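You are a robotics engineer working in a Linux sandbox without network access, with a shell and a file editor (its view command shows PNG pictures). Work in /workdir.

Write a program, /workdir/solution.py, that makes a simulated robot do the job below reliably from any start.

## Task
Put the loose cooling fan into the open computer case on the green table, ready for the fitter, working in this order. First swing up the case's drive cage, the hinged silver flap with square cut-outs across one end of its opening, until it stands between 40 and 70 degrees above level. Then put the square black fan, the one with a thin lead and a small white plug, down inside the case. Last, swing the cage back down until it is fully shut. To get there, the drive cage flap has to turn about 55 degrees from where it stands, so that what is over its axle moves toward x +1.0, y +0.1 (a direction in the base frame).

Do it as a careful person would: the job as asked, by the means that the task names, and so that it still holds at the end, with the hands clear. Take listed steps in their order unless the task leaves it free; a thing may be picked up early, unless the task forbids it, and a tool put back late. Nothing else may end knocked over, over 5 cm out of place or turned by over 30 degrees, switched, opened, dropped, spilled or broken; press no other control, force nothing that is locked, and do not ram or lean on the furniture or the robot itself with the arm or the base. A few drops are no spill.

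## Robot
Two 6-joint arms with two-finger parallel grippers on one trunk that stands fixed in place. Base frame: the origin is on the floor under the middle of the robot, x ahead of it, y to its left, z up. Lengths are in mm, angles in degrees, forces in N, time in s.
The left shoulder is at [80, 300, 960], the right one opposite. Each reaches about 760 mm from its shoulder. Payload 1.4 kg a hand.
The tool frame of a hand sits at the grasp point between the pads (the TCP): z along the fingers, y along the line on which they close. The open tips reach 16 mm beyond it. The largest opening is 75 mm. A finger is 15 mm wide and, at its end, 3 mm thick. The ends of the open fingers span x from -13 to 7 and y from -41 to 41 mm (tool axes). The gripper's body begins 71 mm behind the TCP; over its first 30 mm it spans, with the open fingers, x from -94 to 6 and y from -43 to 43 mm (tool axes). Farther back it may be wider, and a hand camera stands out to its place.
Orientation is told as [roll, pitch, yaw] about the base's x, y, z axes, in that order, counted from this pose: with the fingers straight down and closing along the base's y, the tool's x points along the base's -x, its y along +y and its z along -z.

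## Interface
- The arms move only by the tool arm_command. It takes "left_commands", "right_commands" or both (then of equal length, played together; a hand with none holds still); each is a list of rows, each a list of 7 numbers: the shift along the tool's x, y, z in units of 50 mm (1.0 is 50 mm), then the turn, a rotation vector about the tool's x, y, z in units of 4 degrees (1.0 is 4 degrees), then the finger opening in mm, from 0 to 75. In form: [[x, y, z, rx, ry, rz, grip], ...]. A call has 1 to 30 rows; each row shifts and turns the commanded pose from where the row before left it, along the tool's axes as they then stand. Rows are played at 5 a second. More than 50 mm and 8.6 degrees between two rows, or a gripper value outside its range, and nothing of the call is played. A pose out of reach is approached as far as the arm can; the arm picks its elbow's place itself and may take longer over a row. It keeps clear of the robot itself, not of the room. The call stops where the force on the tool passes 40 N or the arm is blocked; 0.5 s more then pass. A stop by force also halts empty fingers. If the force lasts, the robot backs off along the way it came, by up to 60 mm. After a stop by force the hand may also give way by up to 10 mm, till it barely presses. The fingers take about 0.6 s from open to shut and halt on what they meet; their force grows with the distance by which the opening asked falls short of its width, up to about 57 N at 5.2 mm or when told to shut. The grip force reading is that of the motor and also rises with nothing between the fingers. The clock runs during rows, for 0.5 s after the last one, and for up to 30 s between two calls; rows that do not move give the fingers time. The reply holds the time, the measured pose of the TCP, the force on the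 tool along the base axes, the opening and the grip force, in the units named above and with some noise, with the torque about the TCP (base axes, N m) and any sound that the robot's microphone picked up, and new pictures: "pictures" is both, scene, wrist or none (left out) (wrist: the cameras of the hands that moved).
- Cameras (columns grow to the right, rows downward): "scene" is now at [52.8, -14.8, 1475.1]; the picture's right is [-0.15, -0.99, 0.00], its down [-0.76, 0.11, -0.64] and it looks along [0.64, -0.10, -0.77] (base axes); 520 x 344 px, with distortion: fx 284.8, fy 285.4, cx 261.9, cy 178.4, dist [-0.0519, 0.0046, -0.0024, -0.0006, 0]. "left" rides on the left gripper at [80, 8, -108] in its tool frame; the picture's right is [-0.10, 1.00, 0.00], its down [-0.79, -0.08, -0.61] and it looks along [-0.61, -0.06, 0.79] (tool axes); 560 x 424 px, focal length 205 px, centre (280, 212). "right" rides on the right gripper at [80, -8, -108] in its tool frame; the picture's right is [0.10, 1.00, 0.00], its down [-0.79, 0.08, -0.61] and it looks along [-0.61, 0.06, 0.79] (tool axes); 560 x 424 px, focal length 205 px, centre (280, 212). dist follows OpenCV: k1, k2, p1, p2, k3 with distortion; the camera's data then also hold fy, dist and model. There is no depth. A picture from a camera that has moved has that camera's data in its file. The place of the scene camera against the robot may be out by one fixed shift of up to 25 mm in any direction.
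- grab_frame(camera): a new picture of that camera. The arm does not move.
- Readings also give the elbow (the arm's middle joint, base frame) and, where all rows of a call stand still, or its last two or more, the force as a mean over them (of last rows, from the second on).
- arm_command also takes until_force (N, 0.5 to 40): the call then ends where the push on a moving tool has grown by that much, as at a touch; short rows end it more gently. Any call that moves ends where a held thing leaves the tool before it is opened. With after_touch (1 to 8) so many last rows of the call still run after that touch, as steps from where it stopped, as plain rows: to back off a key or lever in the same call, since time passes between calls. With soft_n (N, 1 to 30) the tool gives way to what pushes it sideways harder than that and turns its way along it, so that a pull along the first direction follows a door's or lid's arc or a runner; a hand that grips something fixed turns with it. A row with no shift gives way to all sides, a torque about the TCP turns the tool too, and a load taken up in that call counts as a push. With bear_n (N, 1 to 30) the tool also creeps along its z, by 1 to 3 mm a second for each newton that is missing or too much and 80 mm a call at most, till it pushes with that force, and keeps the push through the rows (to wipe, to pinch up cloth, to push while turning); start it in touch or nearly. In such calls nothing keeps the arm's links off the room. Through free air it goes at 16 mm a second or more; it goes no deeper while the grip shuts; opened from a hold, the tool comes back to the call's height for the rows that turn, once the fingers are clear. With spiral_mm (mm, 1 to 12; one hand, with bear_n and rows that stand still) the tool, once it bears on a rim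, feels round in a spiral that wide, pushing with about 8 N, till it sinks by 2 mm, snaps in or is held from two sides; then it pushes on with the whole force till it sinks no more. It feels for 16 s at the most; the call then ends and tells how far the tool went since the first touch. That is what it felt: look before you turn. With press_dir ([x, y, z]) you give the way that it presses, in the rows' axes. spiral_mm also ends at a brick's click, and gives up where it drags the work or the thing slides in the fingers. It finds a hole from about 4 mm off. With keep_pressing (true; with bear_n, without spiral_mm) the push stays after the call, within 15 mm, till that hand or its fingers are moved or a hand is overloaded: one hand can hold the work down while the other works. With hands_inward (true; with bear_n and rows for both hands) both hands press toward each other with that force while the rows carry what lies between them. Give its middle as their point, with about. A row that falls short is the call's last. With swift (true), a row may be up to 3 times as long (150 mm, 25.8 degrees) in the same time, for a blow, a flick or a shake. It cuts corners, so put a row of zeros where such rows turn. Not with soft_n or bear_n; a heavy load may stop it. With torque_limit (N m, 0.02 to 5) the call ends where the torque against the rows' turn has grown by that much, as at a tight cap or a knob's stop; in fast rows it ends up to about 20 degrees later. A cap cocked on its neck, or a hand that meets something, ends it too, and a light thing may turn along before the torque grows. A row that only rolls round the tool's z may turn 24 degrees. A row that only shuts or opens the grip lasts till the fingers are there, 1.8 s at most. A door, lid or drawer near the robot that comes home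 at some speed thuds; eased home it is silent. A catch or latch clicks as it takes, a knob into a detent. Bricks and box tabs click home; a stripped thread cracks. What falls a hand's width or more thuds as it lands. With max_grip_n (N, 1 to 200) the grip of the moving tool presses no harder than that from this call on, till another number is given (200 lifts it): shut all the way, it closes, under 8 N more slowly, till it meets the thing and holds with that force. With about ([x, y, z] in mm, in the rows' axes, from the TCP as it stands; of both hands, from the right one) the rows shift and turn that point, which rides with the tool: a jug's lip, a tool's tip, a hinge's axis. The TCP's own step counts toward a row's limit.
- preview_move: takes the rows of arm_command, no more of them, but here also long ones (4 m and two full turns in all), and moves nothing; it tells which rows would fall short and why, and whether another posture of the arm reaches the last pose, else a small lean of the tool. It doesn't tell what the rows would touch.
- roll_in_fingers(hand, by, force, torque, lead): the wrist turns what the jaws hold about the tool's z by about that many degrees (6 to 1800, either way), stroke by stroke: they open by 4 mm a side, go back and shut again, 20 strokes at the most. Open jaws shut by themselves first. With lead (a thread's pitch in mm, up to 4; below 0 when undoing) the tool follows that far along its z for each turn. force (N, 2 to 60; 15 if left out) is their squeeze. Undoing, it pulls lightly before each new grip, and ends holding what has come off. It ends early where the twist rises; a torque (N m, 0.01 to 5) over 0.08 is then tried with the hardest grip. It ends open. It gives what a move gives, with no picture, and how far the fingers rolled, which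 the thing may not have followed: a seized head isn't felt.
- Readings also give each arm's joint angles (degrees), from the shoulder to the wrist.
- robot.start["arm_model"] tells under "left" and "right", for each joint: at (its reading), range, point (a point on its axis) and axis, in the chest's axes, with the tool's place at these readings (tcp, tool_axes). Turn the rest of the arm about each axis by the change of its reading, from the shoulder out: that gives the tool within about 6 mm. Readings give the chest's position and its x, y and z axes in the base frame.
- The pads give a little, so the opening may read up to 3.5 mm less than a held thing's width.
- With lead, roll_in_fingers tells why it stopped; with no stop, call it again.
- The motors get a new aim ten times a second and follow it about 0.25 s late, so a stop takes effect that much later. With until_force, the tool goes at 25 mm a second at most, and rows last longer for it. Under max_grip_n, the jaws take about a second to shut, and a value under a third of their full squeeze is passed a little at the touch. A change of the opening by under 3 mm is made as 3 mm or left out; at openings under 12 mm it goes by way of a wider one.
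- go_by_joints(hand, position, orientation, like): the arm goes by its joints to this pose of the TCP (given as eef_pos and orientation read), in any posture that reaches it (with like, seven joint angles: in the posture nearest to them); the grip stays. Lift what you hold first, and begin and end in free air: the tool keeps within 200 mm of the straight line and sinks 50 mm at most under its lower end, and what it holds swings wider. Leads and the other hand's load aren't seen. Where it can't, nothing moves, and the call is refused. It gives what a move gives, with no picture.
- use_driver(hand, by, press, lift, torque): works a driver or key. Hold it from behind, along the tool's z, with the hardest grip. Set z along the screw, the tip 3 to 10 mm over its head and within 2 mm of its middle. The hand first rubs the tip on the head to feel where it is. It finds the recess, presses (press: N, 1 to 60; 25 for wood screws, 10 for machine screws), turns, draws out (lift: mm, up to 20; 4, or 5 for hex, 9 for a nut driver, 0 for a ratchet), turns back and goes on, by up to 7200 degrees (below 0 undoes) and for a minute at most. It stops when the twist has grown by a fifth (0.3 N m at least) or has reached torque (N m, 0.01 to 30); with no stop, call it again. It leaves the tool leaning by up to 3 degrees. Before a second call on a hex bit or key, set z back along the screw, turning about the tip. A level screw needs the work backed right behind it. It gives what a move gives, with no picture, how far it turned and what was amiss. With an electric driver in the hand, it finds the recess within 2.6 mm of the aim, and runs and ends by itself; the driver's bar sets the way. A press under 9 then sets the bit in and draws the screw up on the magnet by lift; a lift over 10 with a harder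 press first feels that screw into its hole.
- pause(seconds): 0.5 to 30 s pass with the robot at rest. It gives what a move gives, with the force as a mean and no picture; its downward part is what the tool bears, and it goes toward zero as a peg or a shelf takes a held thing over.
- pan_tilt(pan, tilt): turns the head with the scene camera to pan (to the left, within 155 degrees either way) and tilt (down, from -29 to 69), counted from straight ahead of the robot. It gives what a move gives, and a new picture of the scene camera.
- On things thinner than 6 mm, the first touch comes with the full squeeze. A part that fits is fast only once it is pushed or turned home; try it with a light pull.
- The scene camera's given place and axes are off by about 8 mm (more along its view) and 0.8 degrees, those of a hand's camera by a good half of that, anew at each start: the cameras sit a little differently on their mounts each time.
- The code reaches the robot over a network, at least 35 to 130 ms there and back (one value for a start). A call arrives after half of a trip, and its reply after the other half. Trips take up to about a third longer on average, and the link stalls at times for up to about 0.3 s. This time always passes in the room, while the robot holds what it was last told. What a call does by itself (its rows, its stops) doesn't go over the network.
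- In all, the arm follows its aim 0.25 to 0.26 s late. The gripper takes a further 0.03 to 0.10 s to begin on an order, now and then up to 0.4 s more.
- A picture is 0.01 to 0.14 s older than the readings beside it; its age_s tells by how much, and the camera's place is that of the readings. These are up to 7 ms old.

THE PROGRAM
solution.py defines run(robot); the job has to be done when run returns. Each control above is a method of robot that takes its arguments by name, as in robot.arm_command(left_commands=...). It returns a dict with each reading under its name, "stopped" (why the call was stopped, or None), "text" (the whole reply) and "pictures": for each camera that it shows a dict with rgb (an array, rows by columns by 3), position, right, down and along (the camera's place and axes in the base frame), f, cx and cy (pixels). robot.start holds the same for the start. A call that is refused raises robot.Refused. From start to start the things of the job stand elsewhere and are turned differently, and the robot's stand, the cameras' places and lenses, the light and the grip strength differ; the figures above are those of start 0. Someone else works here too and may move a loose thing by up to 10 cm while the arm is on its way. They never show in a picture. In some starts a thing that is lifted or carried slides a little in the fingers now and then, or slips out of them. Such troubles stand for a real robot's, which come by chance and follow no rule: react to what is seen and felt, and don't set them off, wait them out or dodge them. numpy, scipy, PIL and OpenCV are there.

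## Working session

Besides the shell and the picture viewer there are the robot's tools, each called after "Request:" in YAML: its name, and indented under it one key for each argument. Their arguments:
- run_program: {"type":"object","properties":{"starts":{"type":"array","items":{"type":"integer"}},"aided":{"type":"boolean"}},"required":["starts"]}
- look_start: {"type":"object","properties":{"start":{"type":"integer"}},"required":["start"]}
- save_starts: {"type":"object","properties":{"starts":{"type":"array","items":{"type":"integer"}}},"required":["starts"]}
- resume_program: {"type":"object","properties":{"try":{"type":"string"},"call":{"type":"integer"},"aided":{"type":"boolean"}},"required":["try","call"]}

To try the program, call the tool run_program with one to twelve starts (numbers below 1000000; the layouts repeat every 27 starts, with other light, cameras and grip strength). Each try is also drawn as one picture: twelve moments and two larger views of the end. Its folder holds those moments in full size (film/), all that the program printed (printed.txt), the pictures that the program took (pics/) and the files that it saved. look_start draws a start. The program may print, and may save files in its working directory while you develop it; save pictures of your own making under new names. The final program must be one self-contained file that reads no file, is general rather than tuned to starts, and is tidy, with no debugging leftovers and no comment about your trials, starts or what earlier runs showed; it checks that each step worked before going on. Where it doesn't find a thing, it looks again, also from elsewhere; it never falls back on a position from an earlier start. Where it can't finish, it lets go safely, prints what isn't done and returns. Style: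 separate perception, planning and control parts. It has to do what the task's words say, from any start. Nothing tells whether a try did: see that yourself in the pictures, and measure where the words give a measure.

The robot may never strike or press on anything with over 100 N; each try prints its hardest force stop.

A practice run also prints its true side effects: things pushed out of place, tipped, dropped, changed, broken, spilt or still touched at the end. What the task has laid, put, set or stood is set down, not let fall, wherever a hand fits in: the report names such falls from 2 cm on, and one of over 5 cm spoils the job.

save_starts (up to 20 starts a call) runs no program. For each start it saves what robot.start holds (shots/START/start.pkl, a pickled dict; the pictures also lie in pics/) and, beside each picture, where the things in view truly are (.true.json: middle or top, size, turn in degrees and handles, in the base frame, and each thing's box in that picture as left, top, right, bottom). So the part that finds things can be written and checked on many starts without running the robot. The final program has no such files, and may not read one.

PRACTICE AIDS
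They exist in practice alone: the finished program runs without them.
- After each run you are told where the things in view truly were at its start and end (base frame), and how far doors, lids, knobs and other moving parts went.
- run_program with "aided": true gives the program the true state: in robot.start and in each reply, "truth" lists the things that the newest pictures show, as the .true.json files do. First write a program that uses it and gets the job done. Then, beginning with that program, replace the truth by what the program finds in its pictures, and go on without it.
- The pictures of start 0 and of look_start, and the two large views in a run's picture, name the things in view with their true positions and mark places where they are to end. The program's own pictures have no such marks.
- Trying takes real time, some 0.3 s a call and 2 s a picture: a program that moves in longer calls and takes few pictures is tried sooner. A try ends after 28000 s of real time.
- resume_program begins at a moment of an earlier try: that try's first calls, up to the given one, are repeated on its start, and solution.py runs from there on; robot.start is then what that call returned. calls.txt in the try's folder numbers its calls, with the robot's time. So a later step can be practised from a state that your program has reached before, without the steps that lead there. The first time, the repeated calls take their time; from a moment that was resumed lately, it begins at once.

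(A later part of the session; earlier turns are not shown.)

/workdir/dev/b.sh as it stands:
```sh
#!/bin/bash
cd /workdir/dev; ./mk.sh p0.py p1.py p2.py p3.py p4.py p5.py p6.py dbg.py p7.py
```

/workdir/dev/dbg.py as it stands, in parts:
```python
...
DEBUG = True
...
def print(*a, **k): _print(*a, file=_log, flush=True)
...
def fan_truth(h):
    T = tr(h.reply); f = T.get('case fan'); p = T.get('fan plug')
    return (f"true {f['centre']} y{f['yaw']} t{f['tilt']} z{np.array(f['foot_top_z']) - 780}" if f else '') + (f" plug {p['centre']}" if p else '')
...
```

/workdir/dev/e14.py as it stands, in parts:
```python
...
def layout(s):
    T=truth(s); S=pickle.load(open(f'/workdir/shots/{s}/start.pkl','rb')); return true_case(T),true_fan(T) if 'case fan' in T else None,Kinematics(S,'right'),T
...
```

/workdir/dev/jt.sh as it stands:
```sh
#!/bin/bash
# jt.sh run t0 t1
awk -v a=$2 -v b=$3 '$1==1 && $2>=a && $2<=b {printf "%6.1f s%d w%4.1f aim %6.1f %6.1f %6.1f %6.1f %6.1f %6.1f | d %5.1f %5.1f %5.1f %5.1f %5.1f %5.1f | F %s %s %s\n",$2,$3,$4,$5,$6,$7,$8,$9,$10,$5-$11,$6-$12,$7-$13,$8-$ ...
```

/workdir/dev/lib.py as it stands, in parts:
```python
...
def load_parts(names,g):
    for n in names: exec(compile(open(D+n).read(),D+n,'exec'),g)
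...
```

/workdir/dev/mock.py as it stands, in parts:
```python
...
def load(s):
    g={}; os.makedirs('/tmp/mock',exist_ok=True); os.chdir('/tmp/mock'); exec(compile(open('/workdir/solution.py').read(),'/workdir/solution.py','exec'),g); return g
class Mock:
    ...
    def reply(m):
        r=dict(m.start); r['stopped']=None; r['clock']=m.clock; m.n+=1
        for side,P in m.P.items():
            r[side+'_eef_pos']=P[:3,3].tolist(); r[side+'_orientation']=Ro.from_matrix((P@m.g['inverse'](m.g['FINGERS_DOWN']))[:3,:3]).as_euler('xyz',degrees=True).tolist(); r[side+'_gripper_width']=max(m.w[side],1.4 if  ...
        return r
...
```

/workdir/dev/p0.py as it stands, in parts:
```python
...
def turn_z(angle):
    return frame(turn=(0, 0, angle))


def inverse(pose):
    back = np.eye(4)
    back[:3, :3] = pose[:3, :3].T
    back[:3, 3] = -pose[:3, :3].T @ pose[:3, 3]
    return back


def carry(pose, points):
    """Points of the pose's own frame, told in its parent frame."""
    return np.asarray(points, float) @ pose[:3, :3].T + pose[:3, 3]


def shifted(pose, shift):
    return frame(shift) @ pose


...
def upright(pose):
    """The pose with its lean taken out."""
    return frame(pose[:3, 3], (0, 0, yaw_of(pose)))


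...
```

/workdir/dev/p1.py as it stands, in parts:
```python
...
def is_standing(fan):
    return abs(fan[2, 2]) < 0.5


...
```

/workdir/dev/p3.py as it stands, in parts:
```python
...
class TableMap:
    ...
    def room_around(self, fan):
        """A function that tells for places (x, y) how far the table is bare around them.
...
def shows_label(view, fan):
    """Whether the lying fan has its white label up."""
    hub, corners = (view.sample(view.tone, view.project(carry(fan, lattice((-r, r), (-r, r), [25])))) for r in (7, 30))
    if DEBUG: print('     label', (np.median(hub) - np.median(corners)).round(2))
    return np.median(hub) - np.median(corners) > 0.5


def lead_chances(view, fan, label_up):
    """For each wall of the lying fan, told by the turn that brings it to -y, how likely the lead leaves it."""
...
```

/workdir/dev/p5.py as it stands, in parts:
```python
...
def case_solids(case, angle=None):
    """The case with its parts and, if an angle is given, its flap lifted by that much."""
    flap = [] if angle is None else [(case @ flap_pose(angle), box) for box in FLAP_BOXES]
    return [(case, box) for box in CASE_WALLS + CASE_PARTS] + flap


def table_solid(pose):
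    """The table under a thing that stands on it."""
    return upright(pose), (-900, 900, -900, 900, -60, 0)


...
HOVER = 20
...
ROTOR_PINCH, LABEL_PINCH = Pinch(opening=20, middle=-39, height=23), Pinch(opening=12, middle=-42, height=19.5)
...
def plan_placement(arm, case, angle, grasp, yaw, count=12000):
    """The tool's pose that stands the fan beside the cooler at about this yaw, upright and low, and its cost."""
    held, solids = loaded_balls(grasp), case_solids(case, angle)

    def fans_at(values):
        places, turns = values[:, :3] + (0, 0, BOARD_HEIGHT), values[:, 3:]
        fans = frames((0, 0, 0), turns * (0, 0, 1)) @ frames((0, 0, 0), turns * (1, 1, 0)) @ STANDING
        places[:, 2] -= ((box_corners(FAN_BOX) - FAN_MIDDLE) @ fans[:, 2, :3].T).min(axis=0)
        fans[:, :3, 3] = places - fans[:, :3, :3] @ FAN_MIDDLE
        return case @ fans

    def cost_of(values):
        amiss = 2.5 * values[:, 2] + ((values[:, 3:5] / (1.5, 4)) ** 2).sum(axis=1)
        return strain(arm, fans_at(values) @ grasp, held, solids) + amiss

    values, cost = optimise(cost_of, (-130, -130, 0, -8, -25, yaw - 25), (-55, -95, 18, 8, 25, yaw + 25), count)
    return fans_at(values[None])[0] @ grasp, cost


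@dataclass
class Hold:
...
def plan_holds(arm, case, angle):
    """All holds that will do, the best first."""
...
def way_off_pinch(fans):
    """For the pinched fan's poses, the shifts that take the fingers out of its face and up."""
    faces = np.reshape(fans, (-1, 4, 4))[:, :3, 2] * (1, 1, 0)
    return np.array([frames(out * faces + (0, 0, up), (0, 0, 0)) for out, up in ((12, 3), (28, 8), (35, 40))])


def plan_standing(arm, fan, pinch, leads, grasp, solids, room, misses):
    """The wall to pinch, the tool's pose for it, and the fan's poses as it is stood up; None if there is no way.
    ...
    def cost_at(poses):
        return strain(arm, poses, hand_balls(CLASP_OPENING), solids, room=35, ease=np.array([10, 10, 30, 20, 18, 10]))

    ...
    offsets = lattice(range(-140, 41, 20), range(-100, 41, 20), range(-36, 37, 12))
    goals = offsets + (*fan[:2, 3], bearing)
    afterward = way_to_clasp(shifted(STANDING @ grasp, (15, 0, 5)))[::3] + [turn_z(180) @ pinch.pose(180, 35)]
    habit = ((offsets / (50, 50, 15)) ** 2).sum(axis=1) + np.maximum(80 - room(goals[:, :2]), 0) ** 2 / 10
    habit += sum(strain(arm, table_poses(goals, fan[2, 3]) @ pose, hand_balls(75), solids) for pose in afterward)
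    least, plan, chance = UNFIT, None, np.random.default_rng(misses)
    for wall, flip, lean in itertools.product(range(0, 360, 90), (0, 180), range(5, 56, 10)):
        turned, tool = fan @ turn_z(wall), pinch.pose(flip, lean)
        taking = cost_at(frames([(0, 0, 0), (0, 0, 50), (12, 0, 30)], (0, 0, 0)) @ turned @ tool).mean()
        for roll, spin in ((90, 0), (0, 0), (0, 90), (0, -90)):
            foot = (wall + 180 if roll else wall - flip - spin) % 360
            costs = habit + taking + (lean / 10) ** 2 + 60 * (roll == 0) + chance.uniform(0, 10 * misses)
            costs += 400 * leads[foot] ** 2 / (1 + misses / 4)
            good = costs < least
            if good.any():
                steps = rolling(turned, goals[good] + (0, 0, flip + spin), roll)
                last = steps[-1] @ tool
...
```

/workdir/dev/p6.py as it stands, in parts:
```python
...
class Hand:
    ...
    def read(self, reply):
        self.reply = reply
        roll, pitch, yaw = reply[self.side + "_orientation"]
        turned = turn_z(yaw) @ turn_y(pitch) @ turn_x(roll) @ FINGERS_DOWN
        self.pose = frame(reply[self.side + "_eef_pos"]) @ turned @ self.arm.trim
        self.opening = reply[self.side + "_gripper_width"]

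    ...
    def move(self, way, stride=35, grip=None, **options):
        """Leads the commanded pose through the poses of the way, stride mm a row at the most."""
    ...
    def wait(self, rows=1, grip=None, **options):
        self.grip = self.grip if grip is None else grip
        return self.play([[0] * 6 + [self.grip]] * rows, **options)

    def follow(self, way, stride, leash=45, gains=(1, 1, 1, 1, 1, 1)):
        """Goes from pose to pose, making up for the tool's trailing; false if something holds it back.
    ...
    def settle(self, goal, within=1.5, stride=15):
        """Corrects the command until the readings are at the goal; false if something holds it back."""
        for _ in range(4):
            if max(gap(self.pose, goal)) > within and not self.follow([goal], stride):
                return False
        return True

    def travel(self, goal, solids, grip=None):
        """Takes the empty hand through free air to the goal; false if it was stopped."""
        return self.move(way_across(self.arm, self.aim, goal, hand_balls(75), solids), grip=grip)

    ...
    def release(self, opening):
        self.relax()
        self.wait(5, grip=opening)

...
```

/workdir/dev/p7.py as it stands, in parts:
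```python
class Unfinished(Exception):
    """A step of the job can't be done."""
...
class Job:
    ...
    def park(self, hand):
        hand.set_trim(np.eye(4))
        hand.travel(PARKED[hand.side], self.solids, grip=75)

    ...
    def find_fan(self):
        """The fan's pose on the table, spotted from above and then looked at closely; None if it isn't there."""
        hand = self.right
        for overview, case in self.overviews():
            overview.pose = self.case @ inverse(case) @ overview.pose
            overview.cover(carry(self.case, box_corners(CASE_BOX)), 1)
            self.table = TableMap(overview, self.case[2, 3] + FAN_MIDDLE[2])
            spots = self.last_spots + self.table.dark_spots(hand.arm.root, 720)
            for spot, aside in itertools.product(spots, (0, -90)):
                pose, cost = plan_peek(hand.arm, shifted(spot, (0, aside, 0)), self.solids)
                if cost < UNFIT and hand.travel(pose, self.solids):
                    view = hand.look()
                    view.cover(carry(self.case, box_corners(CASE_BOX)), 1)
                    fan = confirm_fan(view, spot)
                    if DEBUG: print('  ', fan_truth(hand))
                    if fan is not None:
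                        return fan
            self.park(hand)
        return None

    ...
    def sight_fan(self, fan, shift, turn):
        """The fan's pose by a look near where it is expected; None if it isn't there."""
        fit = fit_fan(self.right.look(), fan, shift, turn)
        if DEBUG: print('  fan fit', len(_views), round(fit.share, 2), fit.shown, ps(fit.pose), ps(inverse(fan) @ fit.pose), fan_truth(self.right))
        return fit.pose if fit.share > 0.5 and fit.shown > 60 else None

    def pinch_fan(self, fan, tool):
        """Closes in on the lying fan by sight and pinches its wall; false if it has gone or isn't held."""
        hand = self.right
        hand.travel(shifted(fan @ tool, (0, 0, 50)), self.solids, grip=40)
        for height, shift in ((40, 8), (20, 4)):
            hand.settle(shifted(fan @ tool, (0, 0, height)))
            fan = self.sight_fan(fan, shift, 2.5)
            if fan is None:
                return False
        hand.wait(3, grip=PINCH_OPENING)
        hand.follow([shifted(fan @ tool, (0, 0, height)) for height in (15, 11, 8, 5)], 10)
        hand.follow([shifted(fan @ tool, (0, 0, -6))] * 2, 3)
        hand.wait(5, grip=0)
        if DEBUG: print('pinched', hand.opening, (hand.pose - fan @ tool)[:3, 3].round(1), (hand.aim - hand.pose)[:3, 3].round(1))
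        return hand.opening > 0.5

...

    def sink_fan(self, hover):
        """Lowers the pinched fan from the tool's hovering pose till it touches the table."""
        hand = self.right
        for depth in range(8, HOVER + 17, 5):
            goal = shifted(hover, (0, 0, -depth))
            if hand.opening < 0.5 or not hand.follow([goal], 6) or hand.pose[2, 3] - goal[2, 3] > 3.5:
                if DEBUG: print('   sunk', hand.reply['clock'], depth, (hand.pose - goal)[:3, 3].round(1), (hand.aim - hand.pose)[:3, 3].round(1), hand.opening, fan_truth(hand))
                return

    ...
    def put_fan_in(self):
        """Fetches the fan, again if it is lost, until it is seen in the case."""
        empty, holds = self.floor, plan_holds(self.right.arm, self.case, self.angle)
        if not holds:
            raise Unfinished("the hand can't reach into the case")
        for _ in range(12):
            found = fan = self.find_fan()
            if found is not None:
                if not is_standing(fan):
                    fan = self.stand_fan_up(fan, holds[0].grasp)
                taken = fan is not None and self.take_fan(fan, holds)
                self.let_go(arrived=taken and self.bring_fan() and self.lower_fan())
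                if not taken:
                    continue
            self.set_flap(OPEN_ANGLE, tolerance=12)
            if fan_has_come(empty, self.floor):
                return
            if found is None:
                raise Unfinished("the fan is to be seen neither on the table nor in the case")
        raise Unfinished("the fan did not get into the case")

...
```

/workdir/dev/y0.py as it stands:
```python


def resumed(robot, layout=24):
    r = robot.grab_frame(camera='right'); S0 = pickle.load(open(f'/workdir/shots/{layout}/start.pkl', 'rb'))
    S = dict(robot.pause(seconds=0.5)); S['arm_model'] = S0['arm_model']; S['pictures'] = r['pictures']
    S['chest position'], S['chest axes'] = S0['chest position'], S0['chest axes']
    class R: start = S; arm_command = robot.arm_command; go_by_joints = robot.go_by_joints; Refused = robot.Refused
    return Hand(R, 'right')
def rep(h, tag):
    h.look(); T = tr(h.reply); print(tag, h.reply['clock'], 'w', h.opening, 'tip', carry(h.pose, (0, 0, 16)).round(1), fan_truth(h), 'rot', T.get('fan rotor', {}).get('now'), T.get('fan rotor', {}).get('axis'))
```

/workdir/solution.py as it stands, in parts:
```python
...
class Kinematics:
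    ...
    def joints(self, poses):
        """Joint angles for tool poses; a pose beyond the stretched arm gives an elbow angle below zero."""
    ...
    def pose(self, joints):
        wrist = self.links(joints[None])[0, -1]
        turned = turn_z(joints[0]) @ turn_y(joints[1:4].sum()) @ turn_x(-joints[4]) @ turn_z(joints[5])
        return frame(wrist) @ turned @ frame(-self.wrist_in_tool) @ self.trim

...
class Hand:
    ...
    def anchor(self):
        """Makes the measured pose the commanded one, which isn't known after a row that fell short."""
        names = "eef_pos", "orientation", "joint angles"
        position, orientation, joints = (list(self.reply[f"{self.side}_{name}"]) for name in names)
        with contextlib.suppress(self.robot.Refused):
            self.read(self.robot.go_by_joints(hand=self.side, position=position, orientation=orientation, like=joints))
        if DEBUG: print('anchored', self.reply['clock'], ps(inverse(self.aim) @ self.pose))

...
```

```bash
cd /workdir/dev; sed -i 's/@ turned @ tool).mean()/@ turned @ tool).max()/' p5.py; sed -i '/^def go(h, goal/,+2d' dbg.py; cat e14.py | head -20; cat > e26.py <<'E'
from e14 import *
load_parts(['p3.py'],globals()); DEBUG=False
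import e14
cache=pickle.load(open('holds.pkl','rb')) if os.path.exists('holds.pkl') else {}
for s in map(int,sys.argv[1:]) if sys.argv[1:] else range(27):
    C,F,K,T=layout(s); S=pickle.load(open(f'/workdir/shots/{s}/start.pkl','rb'))
    room=lambda p: np.where(carry(inverse(C),np.column_stack([p,p[:,0]*0]))[:,0]>min(-120,carry(inverse(C),F[:3,3])[0]-1),80,40)
    e14.DEBUG=False; t=time.time(); print(s,end=' ')
    if s not in cache: cache[s]=plan_holds(K,C,57)[0].grasp; pickle.dump(cache,open('holds.pkl','wb'))
    g=cache[s]; e14.DEBUG=True; t=time.time()
    for k in range(4):
        pl=plan_standing(K,F,ROTOR_PINCH,{0:1,90:0,180:0,270:0},g,case_solids(C,57)+[table_solid(F)],room,0)
        if pl is None or is_standing(pl[2][-1]): break
        F=shifted(pl[2][-1]@turn_z(-pl[0]),(0,0,-HOVER)); print('    ',end='')
print(time.time()-t)
E
python3 e26.py 2>&1 | cut -c1-130
```

```text
from lib import *
import time,sys; import numpy; numpy.set_printoptions(suppress=True,linewidth=200)
load_parts(['p0.py','p1.py','p2.py','p4.py','p5.py'],globals()); DEBUG=False
def truth(s):
    T={}
    for c in ['scene','right','left']:
        for t in json.load(open(f'/workdir/shots/{s}/pics/000_{c}.true.json'))['things']: T.setdefault(t['name'],t)
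    return T
def true_fan(T): f = T['case fan']; return frame((*f['centre'][:2], 780), (0, 0, f['yaw']))
def true_case(T): f = T['computer case']; return frame((*f['centre'][:2], 780), (0, 0, f['yaw'] + 90))
def layout(s):
    T=truth(s); S=pickle.load(open(f'/workdir/shots/{s}/start.pkl','rb')); return true_case(T),true_fan(T) if 'case fan' in T else None,Kinematics(S,'right'),T
if __name__=='__main__':
  for s in range(27):
    C,F,K,T=layout(s)
    if F is None: print(s,'nofan'); continue
    g=plan_grasp(K,F,C,57)
    if g is None: print(s,'nograsp'); continue
    H=RIM_HEIGHT+LEAD_HANG
    wu,cu=way_up(K,F@g,g,case_solids(C,57)+[table_solid(F)],H-12)
0 standing 18 0 180 25 roll 90 0 foot 180 0 [ 20. -20. -24.] [-24.  58.  92. -60.  66.  90.] [70.]
1 standing 24 270 180 35 roll 90 0 foot 90 0 [ 20. -20. -12.] [-16.  58.  92. -61.  69.  90.] [81.]
2 standing 16 0 180 35 roll 90 0 foot 180 0 [-20.  20. -12.] [  9.  62.  82. -54.  61.  90.] [61.]
3 standing 35 90 180 45 roll 90 0 foot 270 0 [-20. -60. -12.] [-15.  58.  93. -61.  61.  90.] [59.]
4 standing 25 90 180 35 roll 90 0 foot 270 0 [-20. -20. -12.] [-10.  62.  81. -54.  66.  90.] [64.]
5 standing 25 270 180 45 roll 90 0 foot 90 0 [-60.  20.   0.] [-16.  62.  81. -54.  64.  90.] [56.]
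6 standing 25 90 180 45 roll 90 0 foot 270 0 [  0. -40. -12.] [  8.  64.  77. -51.  55.  90.] [63.]
7 standing 67 90 0 25 roll 90 0 foot 270 0 [  40. -100.   36.] [ 19.  54. 106. -70. -34. -90.] [53.]
8 standing 72 270 0 25 roll 0 0 foot 270 0 [ 20. -60.   0.] [ -4.  48.  56.  52.   5. -11.] [59.]
    standing 14 90 180 25 roll 90 0 foot 270 0 [ 20. -20. -24.] [-23.  61.  85. -56.  65.  90.] [63.]
9 standing 22 0 0 25 roll 90 0 foot 180 0 [ -20. -100.   12.] [ 11.  58.  93. -61. -64. -90.] [55.]
10 standing 27 0 180 45 roll 90 0 foot 180 0 [ 40. -60. -12.] [-17.  61.  85. -56.  61.  90.] [89.]
11 standing 23 0 180 45 roll 90 0 foot 180 0 [ 0. 20.  0.] [-16.  72.  59. -41.  62.  90.] [63.]
12 standing 24 270 180 45 roll 90 0 foot 90 0 [-40. -20. -12.] [ -9.  63.  81. -53.  53.  90.] [57.]
13 standing 32 0 180 45 roll 90 0 foot 180 0 [ 20. -40. -12.] [ -6.  64.  78. -52.  57.  90.] [74.]
14 standing 71 0 0 15 roll 0 -90 foot 90 0 [  0. -80.  12.] [ -3.  32.  82.  60. -14.  65.] [68.]
    standing 30 270 180 25 roll 90 0 foot 90 0 [ 40. -40. -24.] [-30.  56.  99. -65.  70.  90.] [93.]
15 standing 49 90 180 45 roll 90 0 foot 270 0 [ 40. -20.   0.] [-16.  57.  96. -63.  73.  90.] [116.]
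16 standing 20 0 180 25 roll 90 0 foot 180 0 [ 40. -20. -24.] [-10.  59.  91. -60.  67.  90.] [80.]
17 standing 15 90 180 35 roll 90 0 foot 270 0 [  0.  20. -12.] [  1.  64.  78. -52.  61.  90.] [55.]
18 standing 23 270 180 45 roll 90 0 foot 90 0 [-20. -20. -12.] [ -8.  66.  71. -48.  52.  90.] [53.]
19 standing 32 0 0 45 roll 90 0 foot 180 0 [ 40. -80.  12.] [ 23.  59.  89. -59. -41. -90.] [58.]
20 standing 39 270 180 55 roll 90 0 foot 90 0 [-20.   0.   0.] [-12.  67.  71. -47.  53.  90.] [59.]
21 standing 23 0 180 35 roll 90 0 foot 180 0 [-60. -20. -12.] [-22.  59.  90. -59.  68.  90.] [54.]
22 standing 20 90 180 15 roll 90 0 foot 270 0 [ 40.  40. -24.] [-17.  59.  90. -59.  70.  90.] [64.]
23 standing 24 0 180 45 roll 90 0 foot 180 0 [-40.  20.   0.] [-20.  67.  70. -47.  63.  90.] [59.]
24 standing 28 270 0 45 roll 90 0 foot 90 0 [  40. -100.   12.] [ 22.  63.  81. -53. -38. -90.] [63.]
25 standing 31 90 180 45 roll 90 0 foot 270 0 [ 40. -80. -12.] [-21.  59.  90. -59.  65.  90.] [98.]
26 standing 57 270 0 35 roll 90 0 foot 90 0 [   0. -100.   24.] [ 26.  54. 106. -70. -38. -90.] [65.]
0.3482661247253418
```

```bash
cd /workdir/dev; python3 - <<'E'
def sub(f,a,b,n=1):
    s=open(f).read(); assert s.count(a)>=1,(f,a); open(f,'w').write(s.replace(a,b))
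sub('p5.py','[10, 10, 30, 20, 18, 10]','[10, 10, 30, 24, 18, 10]')
sub('p7.py','''        """The fan's pose on the table, spotted from above and then looked at closely; None if it isn't there."""''','''        """The fan's pose on the table, spotted from above, and a close view of it; None twice if it isn't there."""''')
sub('p7.py','''                        return fan
            self.park(hand)
        return None
''','''                        return fan, view
            self.park(hand)
        return None, None
''')
s=open('p7.py').read()
a=s.index('    def pinch_fan('); b=s.index('    def sink_fan(')
s=s[:a]+'''    def pinch_fan(self, fan, tool, opening):
        """Closes in on the lying fan by sight and pinches its wall; false if it has gone or isn't held."""
        hand = self.right
        hand.travel(shifted(fan @ tool, (0, 0, 50)), self.solids, grip=40)
        for height, shift in ((40, 8), (20, 4)):
            hand.settle(shifted(fan @ tool, (0, 0, height)))
            fan = self.sight_fan(fan, shift, 2.5)
            if fan is None:
                return False
        hand.wait(3, grip=opening)
        hand.follow([shifted(fan @ tool, (0, 0, height)) for height in (15, 11, 8, 5)], 10)
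        hand.follow([shifted(fan @ tool, (0, 0, -6))] * 2, 3)
        hand.wait(5, grip=0)
        if DEBUG: print('pinched', hand.opening, carry(inverse(fan), (hand.pose - fan @ tool)[:3, 3] + fan[:3, 3]).round(1), (hand.aim - hand.pose)[:3, 3].round(1))
        return hand.opening > 0.5

    def stand_fan_up(self, fan, view, grasp):
        """Rolls the lying fan up on edge just over the table and lets it go; its pose if it stands, else None."""
        hand, label_up = self.right, shows_label(view, fan)
        pinch, leads = LABEL_PINCH if label_up else ROTOR_PINCH, lead_chances(view, fan, label_up)
        room = self.table.room_around(fan)
        plan = plan_standing(hand.arm, upright(fan), pinch, leads, grasp, self.solids, room, self.misses)
        if plan is None:
            raise Unfinished("the fan lies where the hand can't take it")
        wall, tool, steps = plan
        rolled = False
        if self.pinch_fan(fan @ turn_z(wall), tool, pinch.opening):
            tool = inverse(upright(fan) @ turn_z(wall)) @ hand.pose
            rolled = hand.move([shifted(step @ tool, (0, 0, 5)) for step in steps], 14) and hand.opening > 0.5
            if DEBUG: print('   roll', hand.reply['clock'], (hand.pose - steps[-1] @ tool)[:3, 3].round(1), hand.opening, fan_truth(hand))
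            self.sink_fan(steps[-1] @ tool if rolled else hand.pose)
        self.misses += not rolled
        hand.release(pinch.opening if hand.opening > 0.5 else 0)
        fan = hand.pose @ inverse(tool)
        hand.follow(way_off_pinch(fan)[:, 0] @ hand.pose, 12)
        return fan if rolled and is_standing(fan) else None

'''+s[b:]
open('p7.py','w').write(s)
sub('p7.py','''            found = fan = self.find_fan()
            if found is not None:
                if not is_standing(fan):
                    fan = self.stand_fan_up(fan, holds[0].grasp)
''','''            fan, view = self.find_fan()
            if view:
                if not is_standing(fan):
                    fan = self.stand_fan_up(fan, view, holds[0].grasp)
''')
sub('p7.py','            if found is None:\n','            if not view:\n')
E
./b.sh
```

```text
(no output)
```

Request:
run_program:
  starts: [24,14,12,19]
  aided: true

```text
start 24: the program ran to its end; ended at 363 s after 207 calls; force stops 0; side effects: none; picture: runs/040_start24/film.png
truly, at the start (base frame, mm): drive cage flap middle [770.0, 144.0, 932.0], turned to -0.0 degrees (shut 0.0, open 95.0); case fan middle [630.0, -125.0, 792.0], turned 68.0 degrees; computer case middle [681.0, 169.0, 860.0], turned -93.0 degrees; power supply fan rotor middle [521.0, 299.0, 883.0], turned to 0.0 degrees (shut 0.0, open 360.0); fan plug middle [620.0, -254.0, 782.0], turned 180.0 degrees; card slot cover middle [503.0, 68.0, 841.0], turned -93.0 degrees; processor fan rotor middle [609.0, 152.0, 844.0], turned to -0.0 degrees (shut 0.0, open 360.0); fan rotor middle [630.0, -125.0, 794.0], turned to -0.0 degrees (shut 0.0, open 360.0); fan lead middle [677.0, -204.0, 782.0]; low-profile memory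 module middle [682.0, 149.0, 805.0], turned -93.0 degrees; kitchen scale middle [680.0, 470.0, 789.0], turned -90.0 degrees; dust brush middle [827.0, -360.0, 786.0], turned -180.0 degrees
truly, at the end (base frame, mm): drive cage flap middle [770.0, 144.0, 932.0], turned to -0.0 degrees (shut 0.0, open 95.0); case fan middle [555.0, 65.0, 843.0], turned -143.0 degrees; computer case middle [681.0, 169.0, 860.0], turned -93.0 degrees; power supply fan rotor middle [521.0, 299.0, 883.0], turned to -0.0 degrees (shut 0.0, open 360.0)
truly, parts that move: drive cage flap turns from 0 (shut) to 95 (open) degrees: -0 at the start, -0 to 54.1 on the way, -0 at the end; power supply fan rotor turns from 0 (shut) to 360 (open) degrees: 0 at the start, 0 to 0 on the way, -0 at the end; processor fan rotor turns from 0 (shut) to 360 (open) degrees: -0 at the start, -0 to -0 on the way, 0 at the end; fan rotor turns from 0 (shut) to 360 (open) degrees: -0 at the start, -105.2 to 11.4 on the way, -89.3 at the end; kitchen scale tare button slides from 0 (shut) to 2 (open) mm: -0 at the start, -0 to -0 on the way, -0 at the end; top blue drawer cabinet drawer slides from 0 (shut) to 315 (open) mm: 0 at the start, 0 to 0 on the way, 0 at the end; top grey drawer cabinet drawer slides from 0 (shut) to 315 (open) mm: 0 at the start, 0 to 0 on the way, 0 at the end; second blue drawer cabinet drawer slides from 0 (shut) to 315 (open) mm: 0 at the start, 0 to 0 on the way, 0 at the end

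start 14: the program ran to its end; ended at 449 s after 250 calls; force stops 0; side effects: none; picture: runs/040_start14/film.png
truly, at the start (base frame, mm): drive cage flap middle [725.0, 11.0, 932.0], turned to -0.0 degrees (shut 0.0, open 95.0); case fan middle [494.0, -224.0, 792.0], turned 27.0 degrees; computer case middle [635.0, 32.0, 860.0], turned -90.0 degrees; kitchen scale tare button middle [494.0, 315.0, 799.0], slid to -0.0 (shut 0.0, open 2.0); fan lead middle [511.0, -306.0, 812.0]; fan rotor middle [494.0, -224.0, 794.0], turned to -0.0 degrees (shut 0.0, open 360.0); power supply fan rotor middle [469.0, 154.0, 883.0], turned to 0.0 degrees (shut 0.0, open 360.0); fan plug middle [520.0, -354.0, 782.0], turned 180.0 degrees; kitchen scale middle [580.0, 370.0, 789.0], turned -90.0 degrees; card slot cover middle [462.0, -78.0, 841.0], turned -90.0 degrees; processor fan rotor middle [564.0, 11.0, 844.0], turned to -0.0 degrees (shut 0.0, open 360.0); pass stamp middle [730.0, -280.0, 815.0], turned -100.0 degrees; low-profile memory module middle [637.0, 12.0, 805.0], turned -90.0 degrees; top blue drawer cabinet drawer middle [578.0, -140.0, 537.0], slid to 0.0 (shut 0.0, open 315.0); top grey drawer cabinet drawer middle [578.0, -480.0, 537.0], slid to 0.0 (shut 0.0, open 315.0)
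truly, at the end (base frame, mm): drive cage flap middle [725.0, 11.0, 932.0], turned to -0.0 degrees (shut 0.0, open 95.0); case fan middle [534.0, -51.0, 840.0], turned 90.0 degrees; computer case middle [635.0, 32.0, 860.0], turned -90.0 degrees; power supply fan rotor middle [469.0, 154.0, 883.0], turned to 0.0 degrees (shut 0.0, open 360.0); kitchen scale middle [580.0, 370.0, 789.0], turned -90.0 degrees; dust brush middle [727.0, -460.0, 786.0], turned -180.0 degrees; card slot cover middle [462.0, -78.0, 841.0], turned -90.0 degrees
truly, parts that move: drive cage flap turns from 0 (shut) to 95 (open) degrees: -0 at the start, -0 to 51 on the way, -0 at the end; kitchen scale tare button slides from 0 (shut) to 2 (open) mm: -0 at the start, -0 to -0 on the way, -0 at the end; fan rotor turns from 0 (shut) to 360 (open) degrees: -0 at the start, -0 to 312.4 on the way, 303.1 at the end; power supply fan rotor turns from 0 (shut) to 360 (open) degrees: 0 at the start, 0 to 0 on the way, 0 at the end; processor fan rotor turns from 0 (shut) to 360 (open) degrees: -0 at the start, -0 to -0 on the way, 0 at the end; top blue drawer cabinet drawer slides from 0 (shut) to 315 (open) mm: 0 at the start, 0 to 0 on the way, 0 at the end; top grey drawer cabinet drawer slides from 0 (shut) to 315 (open) mm: 0 at the start, 0 to 0 on the way, 0 at the end; second blue drawer cabinet drawer slides from 0 (shut) to 315 (open) mm: 0 at the start, 0 to 0 on the way, 0 at the end

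start 12: the program ran to its end; ended at 334 s after 178 calls; force stops 0; side effects: none; picture: runs/040_start12/film.png
truly, at the start (base frame, mm): drive cage flap middle [742.0, 105.0, 932.0], turned to -0.0 degrees (shut 0.0, open 95.0); case fan middle [670.0, -184.0, 792.0], turned -55.0 degrees; computer case middle [654.0, 133.0, 860.0], turned -95.0 degrees; power supply fan rotor middle [499.0, 269.0, 883.0], turned to 0.0 degrees (shut 0.0, open 360.0); fan plug middle [570.0, -254.0, 783.0], turned -180.0 degrees; fan lead middle [562.0, -193.0, 782.0]; card slot cover middle [472.0, 39.0, 841.0], turned -95.0 degrees; fan rotor middle [670.0, -184.0, 794.0], turned to 0.0 degrees (shut 0.0, open 360.0); processor fan rotor middle [582.0, 119.0, 844.0], turned to -0.0 degrees (shut 0.0, open 360.0); kitchen scale middle [630.0, 470.0, 789.0], turned -90.0 degrees; dust brush middle [777.0, -360.0, 786.0], turned -180.0 degrees; low-profile memory module middle [654.0, 113.0, 805.0], turned -95.0 degrees; pass stamp middle [780.0, -180.0, 815.0], turned -100.0 degrees; top grey drawer cabinet drawer middle [628.0, -380.0, 537.0], slid to 0.0 (shut 0.0, open 315.0); graphics card middle [792.0, -492.0, 787.0], turned -180.0 degrees
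truly, at the end (base frame, mm): drive cage flap middle [742.0, 105.0, 932.0], turned to -0.0 degrees (shut 0.0, open 95.0); case fan middle [554.0, 61.0, 839.0], turned -95.0 degrees; computer case middle [654.0, 133.0, 860.0], turned -95.0 degrees; power supply fan rotor middle [499.0, 269.0, 883.0], turned to 0.0 degrees (shut 0.0, open 360.0); kitchen scale middle [630.0, 470.0, 789.0], turned -90.0 degrees
truly, parts that move: drive cage flap turns from 0 (shut) to 95 (open) degrees: -0 at the start, -0 to 54.8 on the way, -0 at the end; power supply fan rotor turns from 0 (shut) to 360 (open) degrees: 0 at the start, 0 to 0 on the way, 0 at the end; fan rotor turns from 0 (shut) to 360 (open) degrees: 0 at the start, -13.3 to 33.2 on the way, 30.9 at the end; processor fan rotor turns from 0 (shut) to 360 (open) degrees: -0 at the start, -0 to -0 on the way, 0 at the end; top grey drawer cabinet drawer slides from 0 (shut) to 315 (open) mm: 0 at the start, 0 to 0 on the way, 0 at the end; kitchen scale tare button slides from 0 (shut) to 2 (open) mm: -0 at the start, -0 to -0 on the way, -0 at the end; top blue drawer cabinet drawer slides from 0 (shut) to 315 (open) mm: 0 at the start, 0 to 0 on the way, 0 at the end; second blue drawer cabinet drawer slides from 0 (shut) to 315 (open) mm: 0 at the start, 0 to 0 on the way, 0 at the end

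start 19: the program ran to its end; ended at 312 s after 181 calls; force stops 0; side effects: case fan was let fall 3 cm into its place; picture: runs/040_start19/film.png
truly, at the start (base frame, mm): drive cage flap middle [766.0, 123.0, 932.0], turned to -0.0 degrees (shut 0.0, open 95.0); case fan middle [600.0, -161.0, 792.0], turned 49.0 degrees; computer case middle [676.0, 145.0, 860.0], turned -91.0 degrees; power supply fan rotor middle [512.0, 269.0, 883.0], turned to 0.0 degrees (shut 0.0, open 360.0); fan plug middle [570.0, -254.0, 783.0], turned -180.0 degrees; fan lead middle [594.0, -227.0, 799.0]; fan rotor middle [600.0, -161.0, 794.0], turned to -0.0 degrees (shut 0.0, open 360.0); kitchen scale tare button middle [544.0, 415.0, 799.0], slid to -0.0 (shut 0.0, open 2.0); card slot cover middle [501.0, 37.0, 841.0], turned -91.0 degrees; processor fan rotor middle [605.0, 125.0, 844.0], turned to -0.0 degrees (shut 0.0, open 360.0); kitchen scale middle [630.0, 470.0, 789.0], turned -90.0 degrees; dust brush middle [777.0, -360.0, 786.0], turned -180.0 degrees; pass stamp middle [780.0, -180.0, 815.0], turned -100.0 degrees; low-profile memory module middle [678.0, 125.0, 805.0], turned -91.0 degrees; top grey drawer cabinet drawer middle [628.0, -380.0, 537.0], slid to 0.0 (shut 0.0, open 315.0); graphics card middle [792.0, -492.0, 787.0], turned -180.0 degrees
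truly, at the end (base frame, mm): drive cage flap middle [766.0, 123.0, 932.0], turned to -0.0 degrees (shut 0.0, open 95.0); case fan middle [587.0, 59.0, 841.0], turned 14.0 degrees; computer case middle [676.0, 145.0, 860.0], turned -91.0 degrees; power supply fan rotor middle [512.0, 269.0, 883.0], turned to 0.0 degrees (shut 0.0, open 360.0); kitchen scale tare button middle [544.0, 415.0, 799.0], slid to -0.0 (shut 0.0, open 2.0); kitchen scale middle [630.0, 470.0, 789.0], turned -90.0 degrees
truly, parts that move: drive cage flap turns from 0 (shut) to 95 (open) degrees: -0 at the start, -0 to 52.7 on the way, -0 at the end; power supply fan rotor turns from 0 (shut) to 360 (open) degrees: 0 at the start, 0 to 0 on the way, 0 at the end; fan rotor turns from 0 (shut) to 360 (open) degrees: -0 at the start, -0 to 18 on the way, 17.9 at the end; kitchen scale tare button slides from 0 (shut) to 2 (open) mm: -0 at the start, -0 to -0 on the way, -0 at the end; processor fan rotor turns from 0 (shut) to 360 (open) degrees: -0 at the start, -0 to -0 on the way, 0 at the end; top grey drawer cabinet drawer slides from 0 (shut) to 315 (open) mm: 0 at the start, 0 to 0 on the way, 0 at the end; top blue drawer cabinet drawer slides from 0 (shut) to 315 (open) mm: 0 at the start, 0 to 0 on the way, 0 at the end; second blue drawer cabinet drawer slides from 0 (shut) to 315 (open) mm: 0 at the start, 0 to 0 on the way, 0 at the end
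```

```bash
cd /workdir/runs; cat > ../dev/sm.sh <<'E'
#!/bin/bash
cd /workdir/runs; for r in $1*; do echo "== $r"; grep "^hold \|standing\|STOP\|^down\|^out\|Not\|change\|HELD\|clasped\|pinched\|Error\|sunk\|out of reach" $r/log.txt | grep -v "STOPPED right None" | sed 's/right hand out of reach, approached as far as the arm can://' | cut -c1-${2:-125}; done
E
../dev/sm.sh 040 135; grep "low\|carry" 040_start19/log.txt | tail -16 | cut -c1-150
```

```text
== 040_start12
standing 40 90 180 45 roll 90 0 foot 270 0.1 [-40.   0.   0.] [ -8.  69.  67. -47.  64.  90.] [59.]
pinched 1.3 [-6.3  1.5  0.7] [-12.6  -4.6 -23.4]
   sunk 121.0 13 [1.4 0.6 4.9] [-0.7 -3.4 -8.6] 1.3 true [617.0, -182.0, 822.0] y-17.0 t88 z[ 0. 85.]
hold (0, 32, 0) [  22.   24.   25. 3222.   27.   28.]
clasped 24.1 [-1.2  0.4  2.1][-0.1 -0.2  0.1]
   carry 226.6 [ -89. -100.   61.] err [10.  3. 19.] lag 38 w 24.1 HELD
down 0 -6 fan [ -89. -100.   61.] t88 true [ -92. -101.   63.] t91 z[ 23. 103.]
out true [554.0, 61.0, 839.0] y-95.0 t70 z[ 17. 101.]
change 0.86
== 040_start14
standing 78 270 0 5 roll 0 90 foot 180 0.0 [  0. -60. -12.] [  6.  50.  52.  77.   5. -83.] [55.]
pinched 1.4 [3.1 2.3 0.2] [ -4.4  -2.1 -18.9]
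   sunk 119.8 13 [ 1.2 -0.2  4.6] [1.7 0.2 1.6] 1.4 true [497.0, -276.0, 802.0] y92.0 t5 z[ 5. 40.] plug [530.0, -355.0, 784.0]
  TEXT 129.7  row 5 (row 5: joint 4 at its end (1 is at the shoulder); short by 8.0 mm and 0.0 degrees)
  TEXT 129.7  row 5 (row 5: joint 4 at its end (1 is at the shoulder); short by 8.0 mm and 0.0 degrees)
out true [497.0, -277.0, 792.0] y91.0 t0 z[ 0. 25.] plug [530.0, -355.0, 784.0]
standing 41 90 180 25 roll 90 0 foot 270 0.0 [ 40. -60. -24.] [-29.  57.  97. -64.  74.  90.] [89.]
pinched 1.4 [-8.6  0.8 -0.3] [-17.6  -0.  -16.9]
   sunk 179.9 18 [ 1.7 -1.4  7.4] [ -2.6   0.2 -11.4] 1.4 true [529.0, -327.0, 823.0] y163.0 t90 z[ 0. 86.] plug [537.0, -350.0, 784.0]
out true [548.0, -276.0, 792.0] y74.0 t0 z[ 0. 25.] plug [540.0, -348.0, 784.0]
standing 51 0 180 25 roll 90 0 foot 180 0.0 [ 20. -20. -24.] [-22.  59.  91. -60.  66.  90.] [61.]
pinched 1.4 [-7.3  1.5 -1. ] [-10.8   4.2 -15.3]
   sunk 239.1 13 [ 0.5 -0.1  3.9] [-0.2 -2.2 -3.6] 1.4 true [563.0, -284.0, 825.0] y154.0 t89 z[ 0. 89.] plug [541.0, -348.0, 784.0]
hold (0, 20, 0) [ 8.  9. 12. 14. 14. 15.]
clasped 23.8 [ 0.7 -1.   2.3][0.2 0.4 0.1]
   carry 345.4 [-105. -100.   61.] err [ 8.  5. 24.] lag 51 w 23.8 HELD
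down 0 -1 fan [-105. -100.   62.] t90 true [-102. -101.   63.] t87 z[ 22. 104.]
out true [534.0, -51.0, 840.0] y90.0 t63 z[ 18. 101.] plug [636.0, -79.0, 799.0]
change 0.8
== 040_start19
standing 45 0 0 45 roll 90 0 foot 180 0.0 [ 40. -80.  12.] [ 22.  60.  90. -60. -41. -90.] [56.]
pinched 1.3 [ 3.8 -1.9 -1.3] [-11.   -2.9 -17.8]
   sunk 113.7 28 [0.9 0.4 5.4] [ 0.2  0.7 -3.5] 1.3 true [635.0, -246.0, 824.0] y24.0 t87 z[ 0. 87.] plug [572.0, -283.0, 784.0]
hold (0, 50, 0) [  32.   35.   36.   36. 3256.   37.]
clasped 23.3 [1.6 1.3 0.6][-0.1  0.2  0.2]
   carry 216.8 [-94. -95.  64.] err [ 9.  3. 21.] lag 36 w 23.5 HELD
down 0 -4 fan [-94. -95.  64.] t88 true [-89. -94.  65.] t85 z[ 21. 108.]
out true [587.0, 59.0, 841.0] y15.0 t103 z[ 17. 106.]
change 0.89
== 040_start24
standing 82 180 0 45 roll 0 0 foot 180 0.0 [-40. -40.   0.] [10. 40. 77. 18.  6. -6.] [56.]
pinched 1.4 [ 4.2  1.8 -1.2] [ -5.4  -1.2 -14.9]
   sunk 112.1 23 [ 0.5 -0.1  4. ] [-0.7 -0.2 -9.1] 1.1 true [594.0, -163.0, 793.0] y109.0 t0 z[ 0. 25.] plug [620.0, -254.0, 782.0]
out true [594.0, -163.0, 792.0] y109.0 t0 z[ 0. 25.] plug [620.0, -254.0, 782.0]
standing 17 0 180 35 roll 90 0 foot 180 0.0 [  0. -20. -12.] [ -8.  64.  76. -50.  66.  90.] [61.]
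pinched 1.4 [-6.9  2.2 -1.1] [-12.5  -2.  -15.5]
   sunk 165.4 23 [ 1.3 -0.2  6. ] [-0.7 -2.3 -7.2] 1.1 true [604.0, -180.0, 821.0] y75.0 t87 z[ 0. 83.] plug [620.0, -254.0, 782.0]
hold (25, 32, 0) [59. 61. 62. 62. 66. 66.]
clasped 24.3 [-3.7  1.8 -0.9][-0.3 -1.   0.1]
   carry 261.8 [-112. -101.   64.] err [ 3.  2. 20.] lag 38 w 24.0 HELD
down 0 -5 fan [-112. -101.   64.] t89 true [-122. -112.   65.] t91 z[ 21. 109.]
out true [555.0, 65.0, 843.0] y-133.0 t90 z[ 23. 103.] plug [665.0, 90.0, 802.0]
change 0.91
     low fan [-107. -100.  105.] t87 true [-101. -101.  104.] t85 z[ 61. 148.] foot est 62.0 F [4.1, 1.8, 0.2]
   carry 203.2 [-107. -100.  105.] err [ -2.  -1. -11.] lag 10 w 23.5 
     low fan [-106.  -99.  100.] t87 true [-101.  -98.  100.] t84 z[ 57. 143.] foot est 57.0 F [6.1, 4.1, -0.2]
   carry 204.7 [-106.  -98.  101.] err [-1.  1. -6.] lag 16 w 23.5 
     low fan [-105.  -98.   97.] t86 true [-99. -97.  96.] t84 z[ 54. 139.] foot est 54.0 F [5.1, 4.3, -0.4]
   carry 206.4 [-105.  -98.   98.] err [0. 1. 0.] lag 15 w 23.5 
     low fan [-105. -100.   89.] t87 true [-100.  -99.   89.] t84 z[ 46. 132.] foot est 46.0 F [1.3, 0.6, -1.1]
   carry 208.2 [-105. -100.   89.] err [-1. -1.  2.] lag 13 w 23.5 
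     low fan [-102.  -98.   90.] t87 true [-97. -97.  90.] t85 z[ 47. 133.] foot est 47.0 F [-5.4, -4.7, -0.7]
   carry 210.1 [-102.  -98.   90.] err [ 2.  1. 13.] lag 2 w 23.5 
     low fan [-103.  -96.   68.] t88 true [-98. -95.  67.] t86 z[ 22. 112.] foot est 23.0 F [2.5, 2.9, 1.1]
   carry 212.5 [-103.  -96.   68.] err [2. 3. 0.] lag 2 w 23.5 
     low fan [-101.  -97.   66.] t88 true [-96. -95.  66.] t86 z[ 21. 111.] foot est 22.0 F [4.8, 3.8, 3.8]
   carry 214.4 [-101.  -97.   67.] err [ 3.  2. 11.] lag 13 w 23.5 
     low fan [-94. -95.  64.] t88 true [-89. -94.  65.] t85 z[ 21. 108.] foot est 20.0 F [-0.2, 0.5, 5.6]
   carry 216.8 [-94. -95.  64.] err [ 9.  3. 21.] lag 36 w 23.5 HELD
```

```bash
cd /workdir/runs; awk '$2>214 && $2<262' 040_start19/calls.txt | tr '\n' ';' | sed 's/arm_command/a/g; s/ s a//g'; echo; ../dev/jt.sh 040_start19 216 240 | cut -c1-130; grep -A8 "^down" 040_start19/log.txt | cut -c1-150; ls 040_start19/v*.pkl | tail -12 | xargs -n1 basename | tr '\n' ' '
```

```text
137 214.4;138 216.0;139 216.8;140 217.5;141 218.7;142 220.4;143 221.4;144 222.3;145 223.5;146 224.5;147 225.3;148 226.0;149 226.8;150 227.7;151 228.8;152 230.7;153 231.4;154 236.4;155 241.8;156 242.5;157 249.9;158 255.3;159 256.0;160 260.1;161 261.1;
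 216.0 s0 w23.5 aim   36.1   66.7   26.0   51.6  -16.2   17.8 | d  -0.1   2.2   0.9   1.9   0.9   0.5 | F -5.2 -2.9 4.7
 216.8 s0 w23.5 aim   36.1   66.7   26.0   51.6  -16.2   17.8 | d  -0.1   2.1   1.0   1.8   0.9   0.5 | F -0.2 0.5 5.6
 217.5 s0 w23.5 aim   36.1   66.7   26.0   51.6  -16.2   17.8 | d  -0.1   2.1   1.0   1.8   0.9   0.5 | F 0.2 0.0 4.9
 218.7 s0 w23.5 aim   36.2   64.6   25.0   49.8  -17.0   17.3 | d  -0.0   0.0   0.0   0.2   0.3  -0.0 | F -10.9 -8.2 -0.9
 220.4 s0 w45.5 aim   36.2   64.6   25.0   49.8  -17.0   17.3 | d  -0.0   0.0   0.2   0.0   0.3  -0.1 | F -2.1 -1.1 -0.8
 221.4 s0 w45.5 aim   36.3   66.1   19.9   56.8  -16.0   17.5 | d   0.0   0.0  -0.5   0.4   0.3   0.1 | F -2.3 -1.0 0.1
 222.3 s0 w45.5 aim   36.3   60.6   28.9   50.6  -16.1   17.7 | d  -0.0  -1.0  -0.6   0.5   0.1   0.2 | F 10.4 6.7 -1.0
 223.5 s0 w45.3 aim   36.3   55.3   35.9   45.3  -16.5   17.7 | d   0.1  -1.1  -0.7  -0.3  -0.1   0.1 | F 0.7 1.3 -2.1
 224.5 s0 w45.5 aim   36.5   55.3   33.4   46.8  -16.6   17.6 | d   0.1  -1.4   0.1  -0.8  -0.3   0.0 | F -8.4 -6.1 -2.7
 225.3 s0 w45.5 aim   36.5   55.1   31.8   48.5  -16.9   17.5 | d   0.2  -1.0  -0.7   0.7  -0.3   0.0 | F 8.7 7.1 0.5
 226.0 s0 w45.5 aim   36.6   55.8   28.2   52.5  -16.9   17.5 | d   0.1  -0.3  -0.6   0.3  -0.3   0.0 | F -6.6 -6.1 -3.1
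 226.8 s0 w45.5 aim   36.5   56.8   25.7   54.5  -16.8   17.5 | d   0.2   0.1   0.2   0.1  -0.3  -0.0 | F 1.1 1.1 -0.3
 227.7 s0 w45.5 aim   36.7   49.4   39.3   44.3  -17.1   17.3 | d   0.3  -1.2  -0.4   0.2  -0.4  -0.2 | F 5.4 3.0 -0.5
 228.8 s0 w45.5 aim   36.3   50.6   32.0   48.5  -16.8   16.8 | d  -0.0  -0.3  -0.3   0.3   0.0  -0.1 | F -2.6 -1.2 -1.9
 230.7 s0 w45.5 aim   37.6   43.1   33.6   54.9  -17.8   17.8 | d   0.3  -0.4  -1.2   1.3  -0.5   0.5 | F -1.5 -2.0 -2.7
 231.4 s0 w45.5 aim   37.6   43.1   33.6   54.9  -17.8   17.8 | d   0.3  -0.5  -1.1   1.1  -0.4   0.4 | F 3.4 0.8 0.4
 236.4 s0 w75.0 aim  -27.3   12.5   71.5   86.0    0.4   -2.3 | d   0.1  -0.3  -0.1   0.7   0.2  -0.1 | F 5.8 -0.6 2.1
down 0 -4 fan [-94. -95.  64.] t88 true [-89. -94.  65.] t85 z[ 21. 108.]
out true [587.0, 59.0, 841.0] y15.0 t103 z[ 17. 106.]
  case fit 17 0.83 190
     trim [ 2.1 -0.5  0.5] [675.4 138.5 786.8][-0.  -0.  -1.2]
flap 52.0 0.82 true 52.1
change 0.89
  case fit 18 0.8 203
     trim [ 2.2 -0.3  0.6] [675.6 138.9 785.7][-0.  -0.  -1.2]
flap 52.0 0.75 true 52.1
v08.pkl v09.pkl v10.pkl v11.pkl v12.pkl v13.pkl v14.pkl v15.pkl v16.pkl v17.pkl v18.pkl v19.pkl 
```

```bash
cd /workdir/dev; cat > y3.py <<'E'
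def run(robot):
    h = resumed(robot, 19); h.grip = 0; h.anchor(); rep(h, 'start'); h.wait(5, grip=45); rep(h, 'open')
    J = np.loadtxt('/workdir/runs/040_start19/joints.txt'); J = J[(J[:, 0] == 1) & (J[:, 1] > 220.3) & (J[:, 1] < 231)]
    back = inverse(h.arm.pose(J[0, 4:10]))
    fix = back @ h.pose
    for row in J[1:]:
        h.move([h.arm.pose(row[4:10]) @ fix], 10); rep(h, f'{row[1]}')
E
./b.sh; cat y0.py y3.py >> ../solution.py
```

```text
(no output)
```

Request:
resume_program:
  try: "040_start19"
  call: 141
  aided: true

```text
start 19: the program ran to its end; ended at 242 s after 26 calls; force stops 0; side effects: none; picture: runs/041_start19/film.png
truly, at the start (base frame, mm): drive cage flap middle [766.0, 123.0, 932.0], turned to -0.0 degrees (shut 0.0, open 95.0); case fan middle [600.0, -161.0, 792.0], turned 49.0 degrees; computer case middle [676.0, 145.0, 860.0], turned -91.0 degrees; power supply fan rotor middle [512.0, 269.0, 883.0], turned to 0.0 degrees (shut 0.0, open 360.0); fan plug middle [570.0, -254.0, 783.0], turned -180.0 degrees; fan lead middle [594.0, -227.0, 799.0]; fan rotor middle [600.0, -161.0, 794.0], turned to -0.0 degrees (shut 0.0, open 360.0); kitchen scale tare button middle [544.0, 415.0, 799.0], slid to -0.0 (shut 0.0, open 2.0); card slot cover middle [501.0, 37.0, 841.0], turned -91.0 degrees; processor fan rotor middle [605.0, 125.0, 844.0], turned to -0.0 degrees (shut 0.0, open 360.0); kitchen scale middle [630.0, 470.0, 789.0], turned -90.0 degrees; dust brush middle [777.0, -360.0, 786.0], turned -180.0 degrees; pass stamp middle [780.0, -180.0, 815.0], turned -100.0 degrees; low-profile memory module middle [678.0, 125.0, 805.0], turned -91.0 degrees; top grey drawer cabinet drawer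 middle [628.0, -380.0, 537.0], slid to 0.0 (shut 0.0, open 315.0); graphics card middle [792.0, -492.0, 787.0], turned -180.0 degrees
truly, at the end (base frame, mm): drive cage flap middle [785.0, 123.0, 982.0], turned to 51.9 degrees (shut 0.0, open 95.0); case fan middle [589.0, 67.0, 839.0], turned 1.0 degrees; computer case middle [676.0, 145.0, 860.0], turned -91.0 degrees; card slot cover middle [501.0, 37.0, 841.0], turned -91.0 degrees; fan lead middle [533.0, 83.0, 844.0]; fan rotor middle [589.0, 69.0, 839.0], turned to 16.4 degrees (shut 0.0, open 360.0); processor fan rotor middle [605.0, 125.0, 844.0], turned to -0.0 degrees (shut 0.0, open 360.0); fan plug middle [531.0, 35.0, 796.0], turned 158.0 degrees; low-profile memory module middle [678.0, 125.0, 805.0], turned -91.0 degrees; power supply fan rotor middle [512.0, 269.0, 883.0], turned to 0.0 degrees (shut 0.0, open 360.0); kitchen scale tare button middle [544.0, 415.0, 799.0], slid to -0.0 (shut 0.0, open 2.0); pass stamp middle [780.0, -180.0, 815.0], turned -100.0 degrees; kitchen scale middle [630.0, 470.0, 789.0], turned -90.0 degrees
truly, parts that move: drive cage flap turns from 0 (shut) to 95 (open) degrees: -0 at the start, -0 to 52.7 on the way, 51.9 at the end; power supply fan rotor turns from 0 (shut) to 360 (open) degrees: 0 at the start, 0 to 0 on the way, 0 at the end; fan rotor turns from 0 (shut) to 360 (open) degrees: -0 at the start, -0 to 16.4 on the way, 16.4 at the end; kitchen scale tare button slides from 0 (shut) to 2 (open) mm: -0 at the start, -0 to -0 on the way, -0 at the end; processor fan rotor turns from 0 (shut) to 360 (open) degrees: -0 at the start, -0 to -0 on the way, -0 at the end; top grey drawer cabinet drawer slides from 0 (shut) to 315 (open) mm: 0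 at the start, 0 to 0 on the way, 0 at the end; top blue drawer cabinet drawer slides from 0 (shut) to 315 (open) mm: 0 at the start, 0 to 0 on the way, 0 at the end; second blue drawer cabinet drawer slides from 0 (shut) to 315 (open) mm: 0 at the start, 0 to 0 on the way, 0 at the end
```

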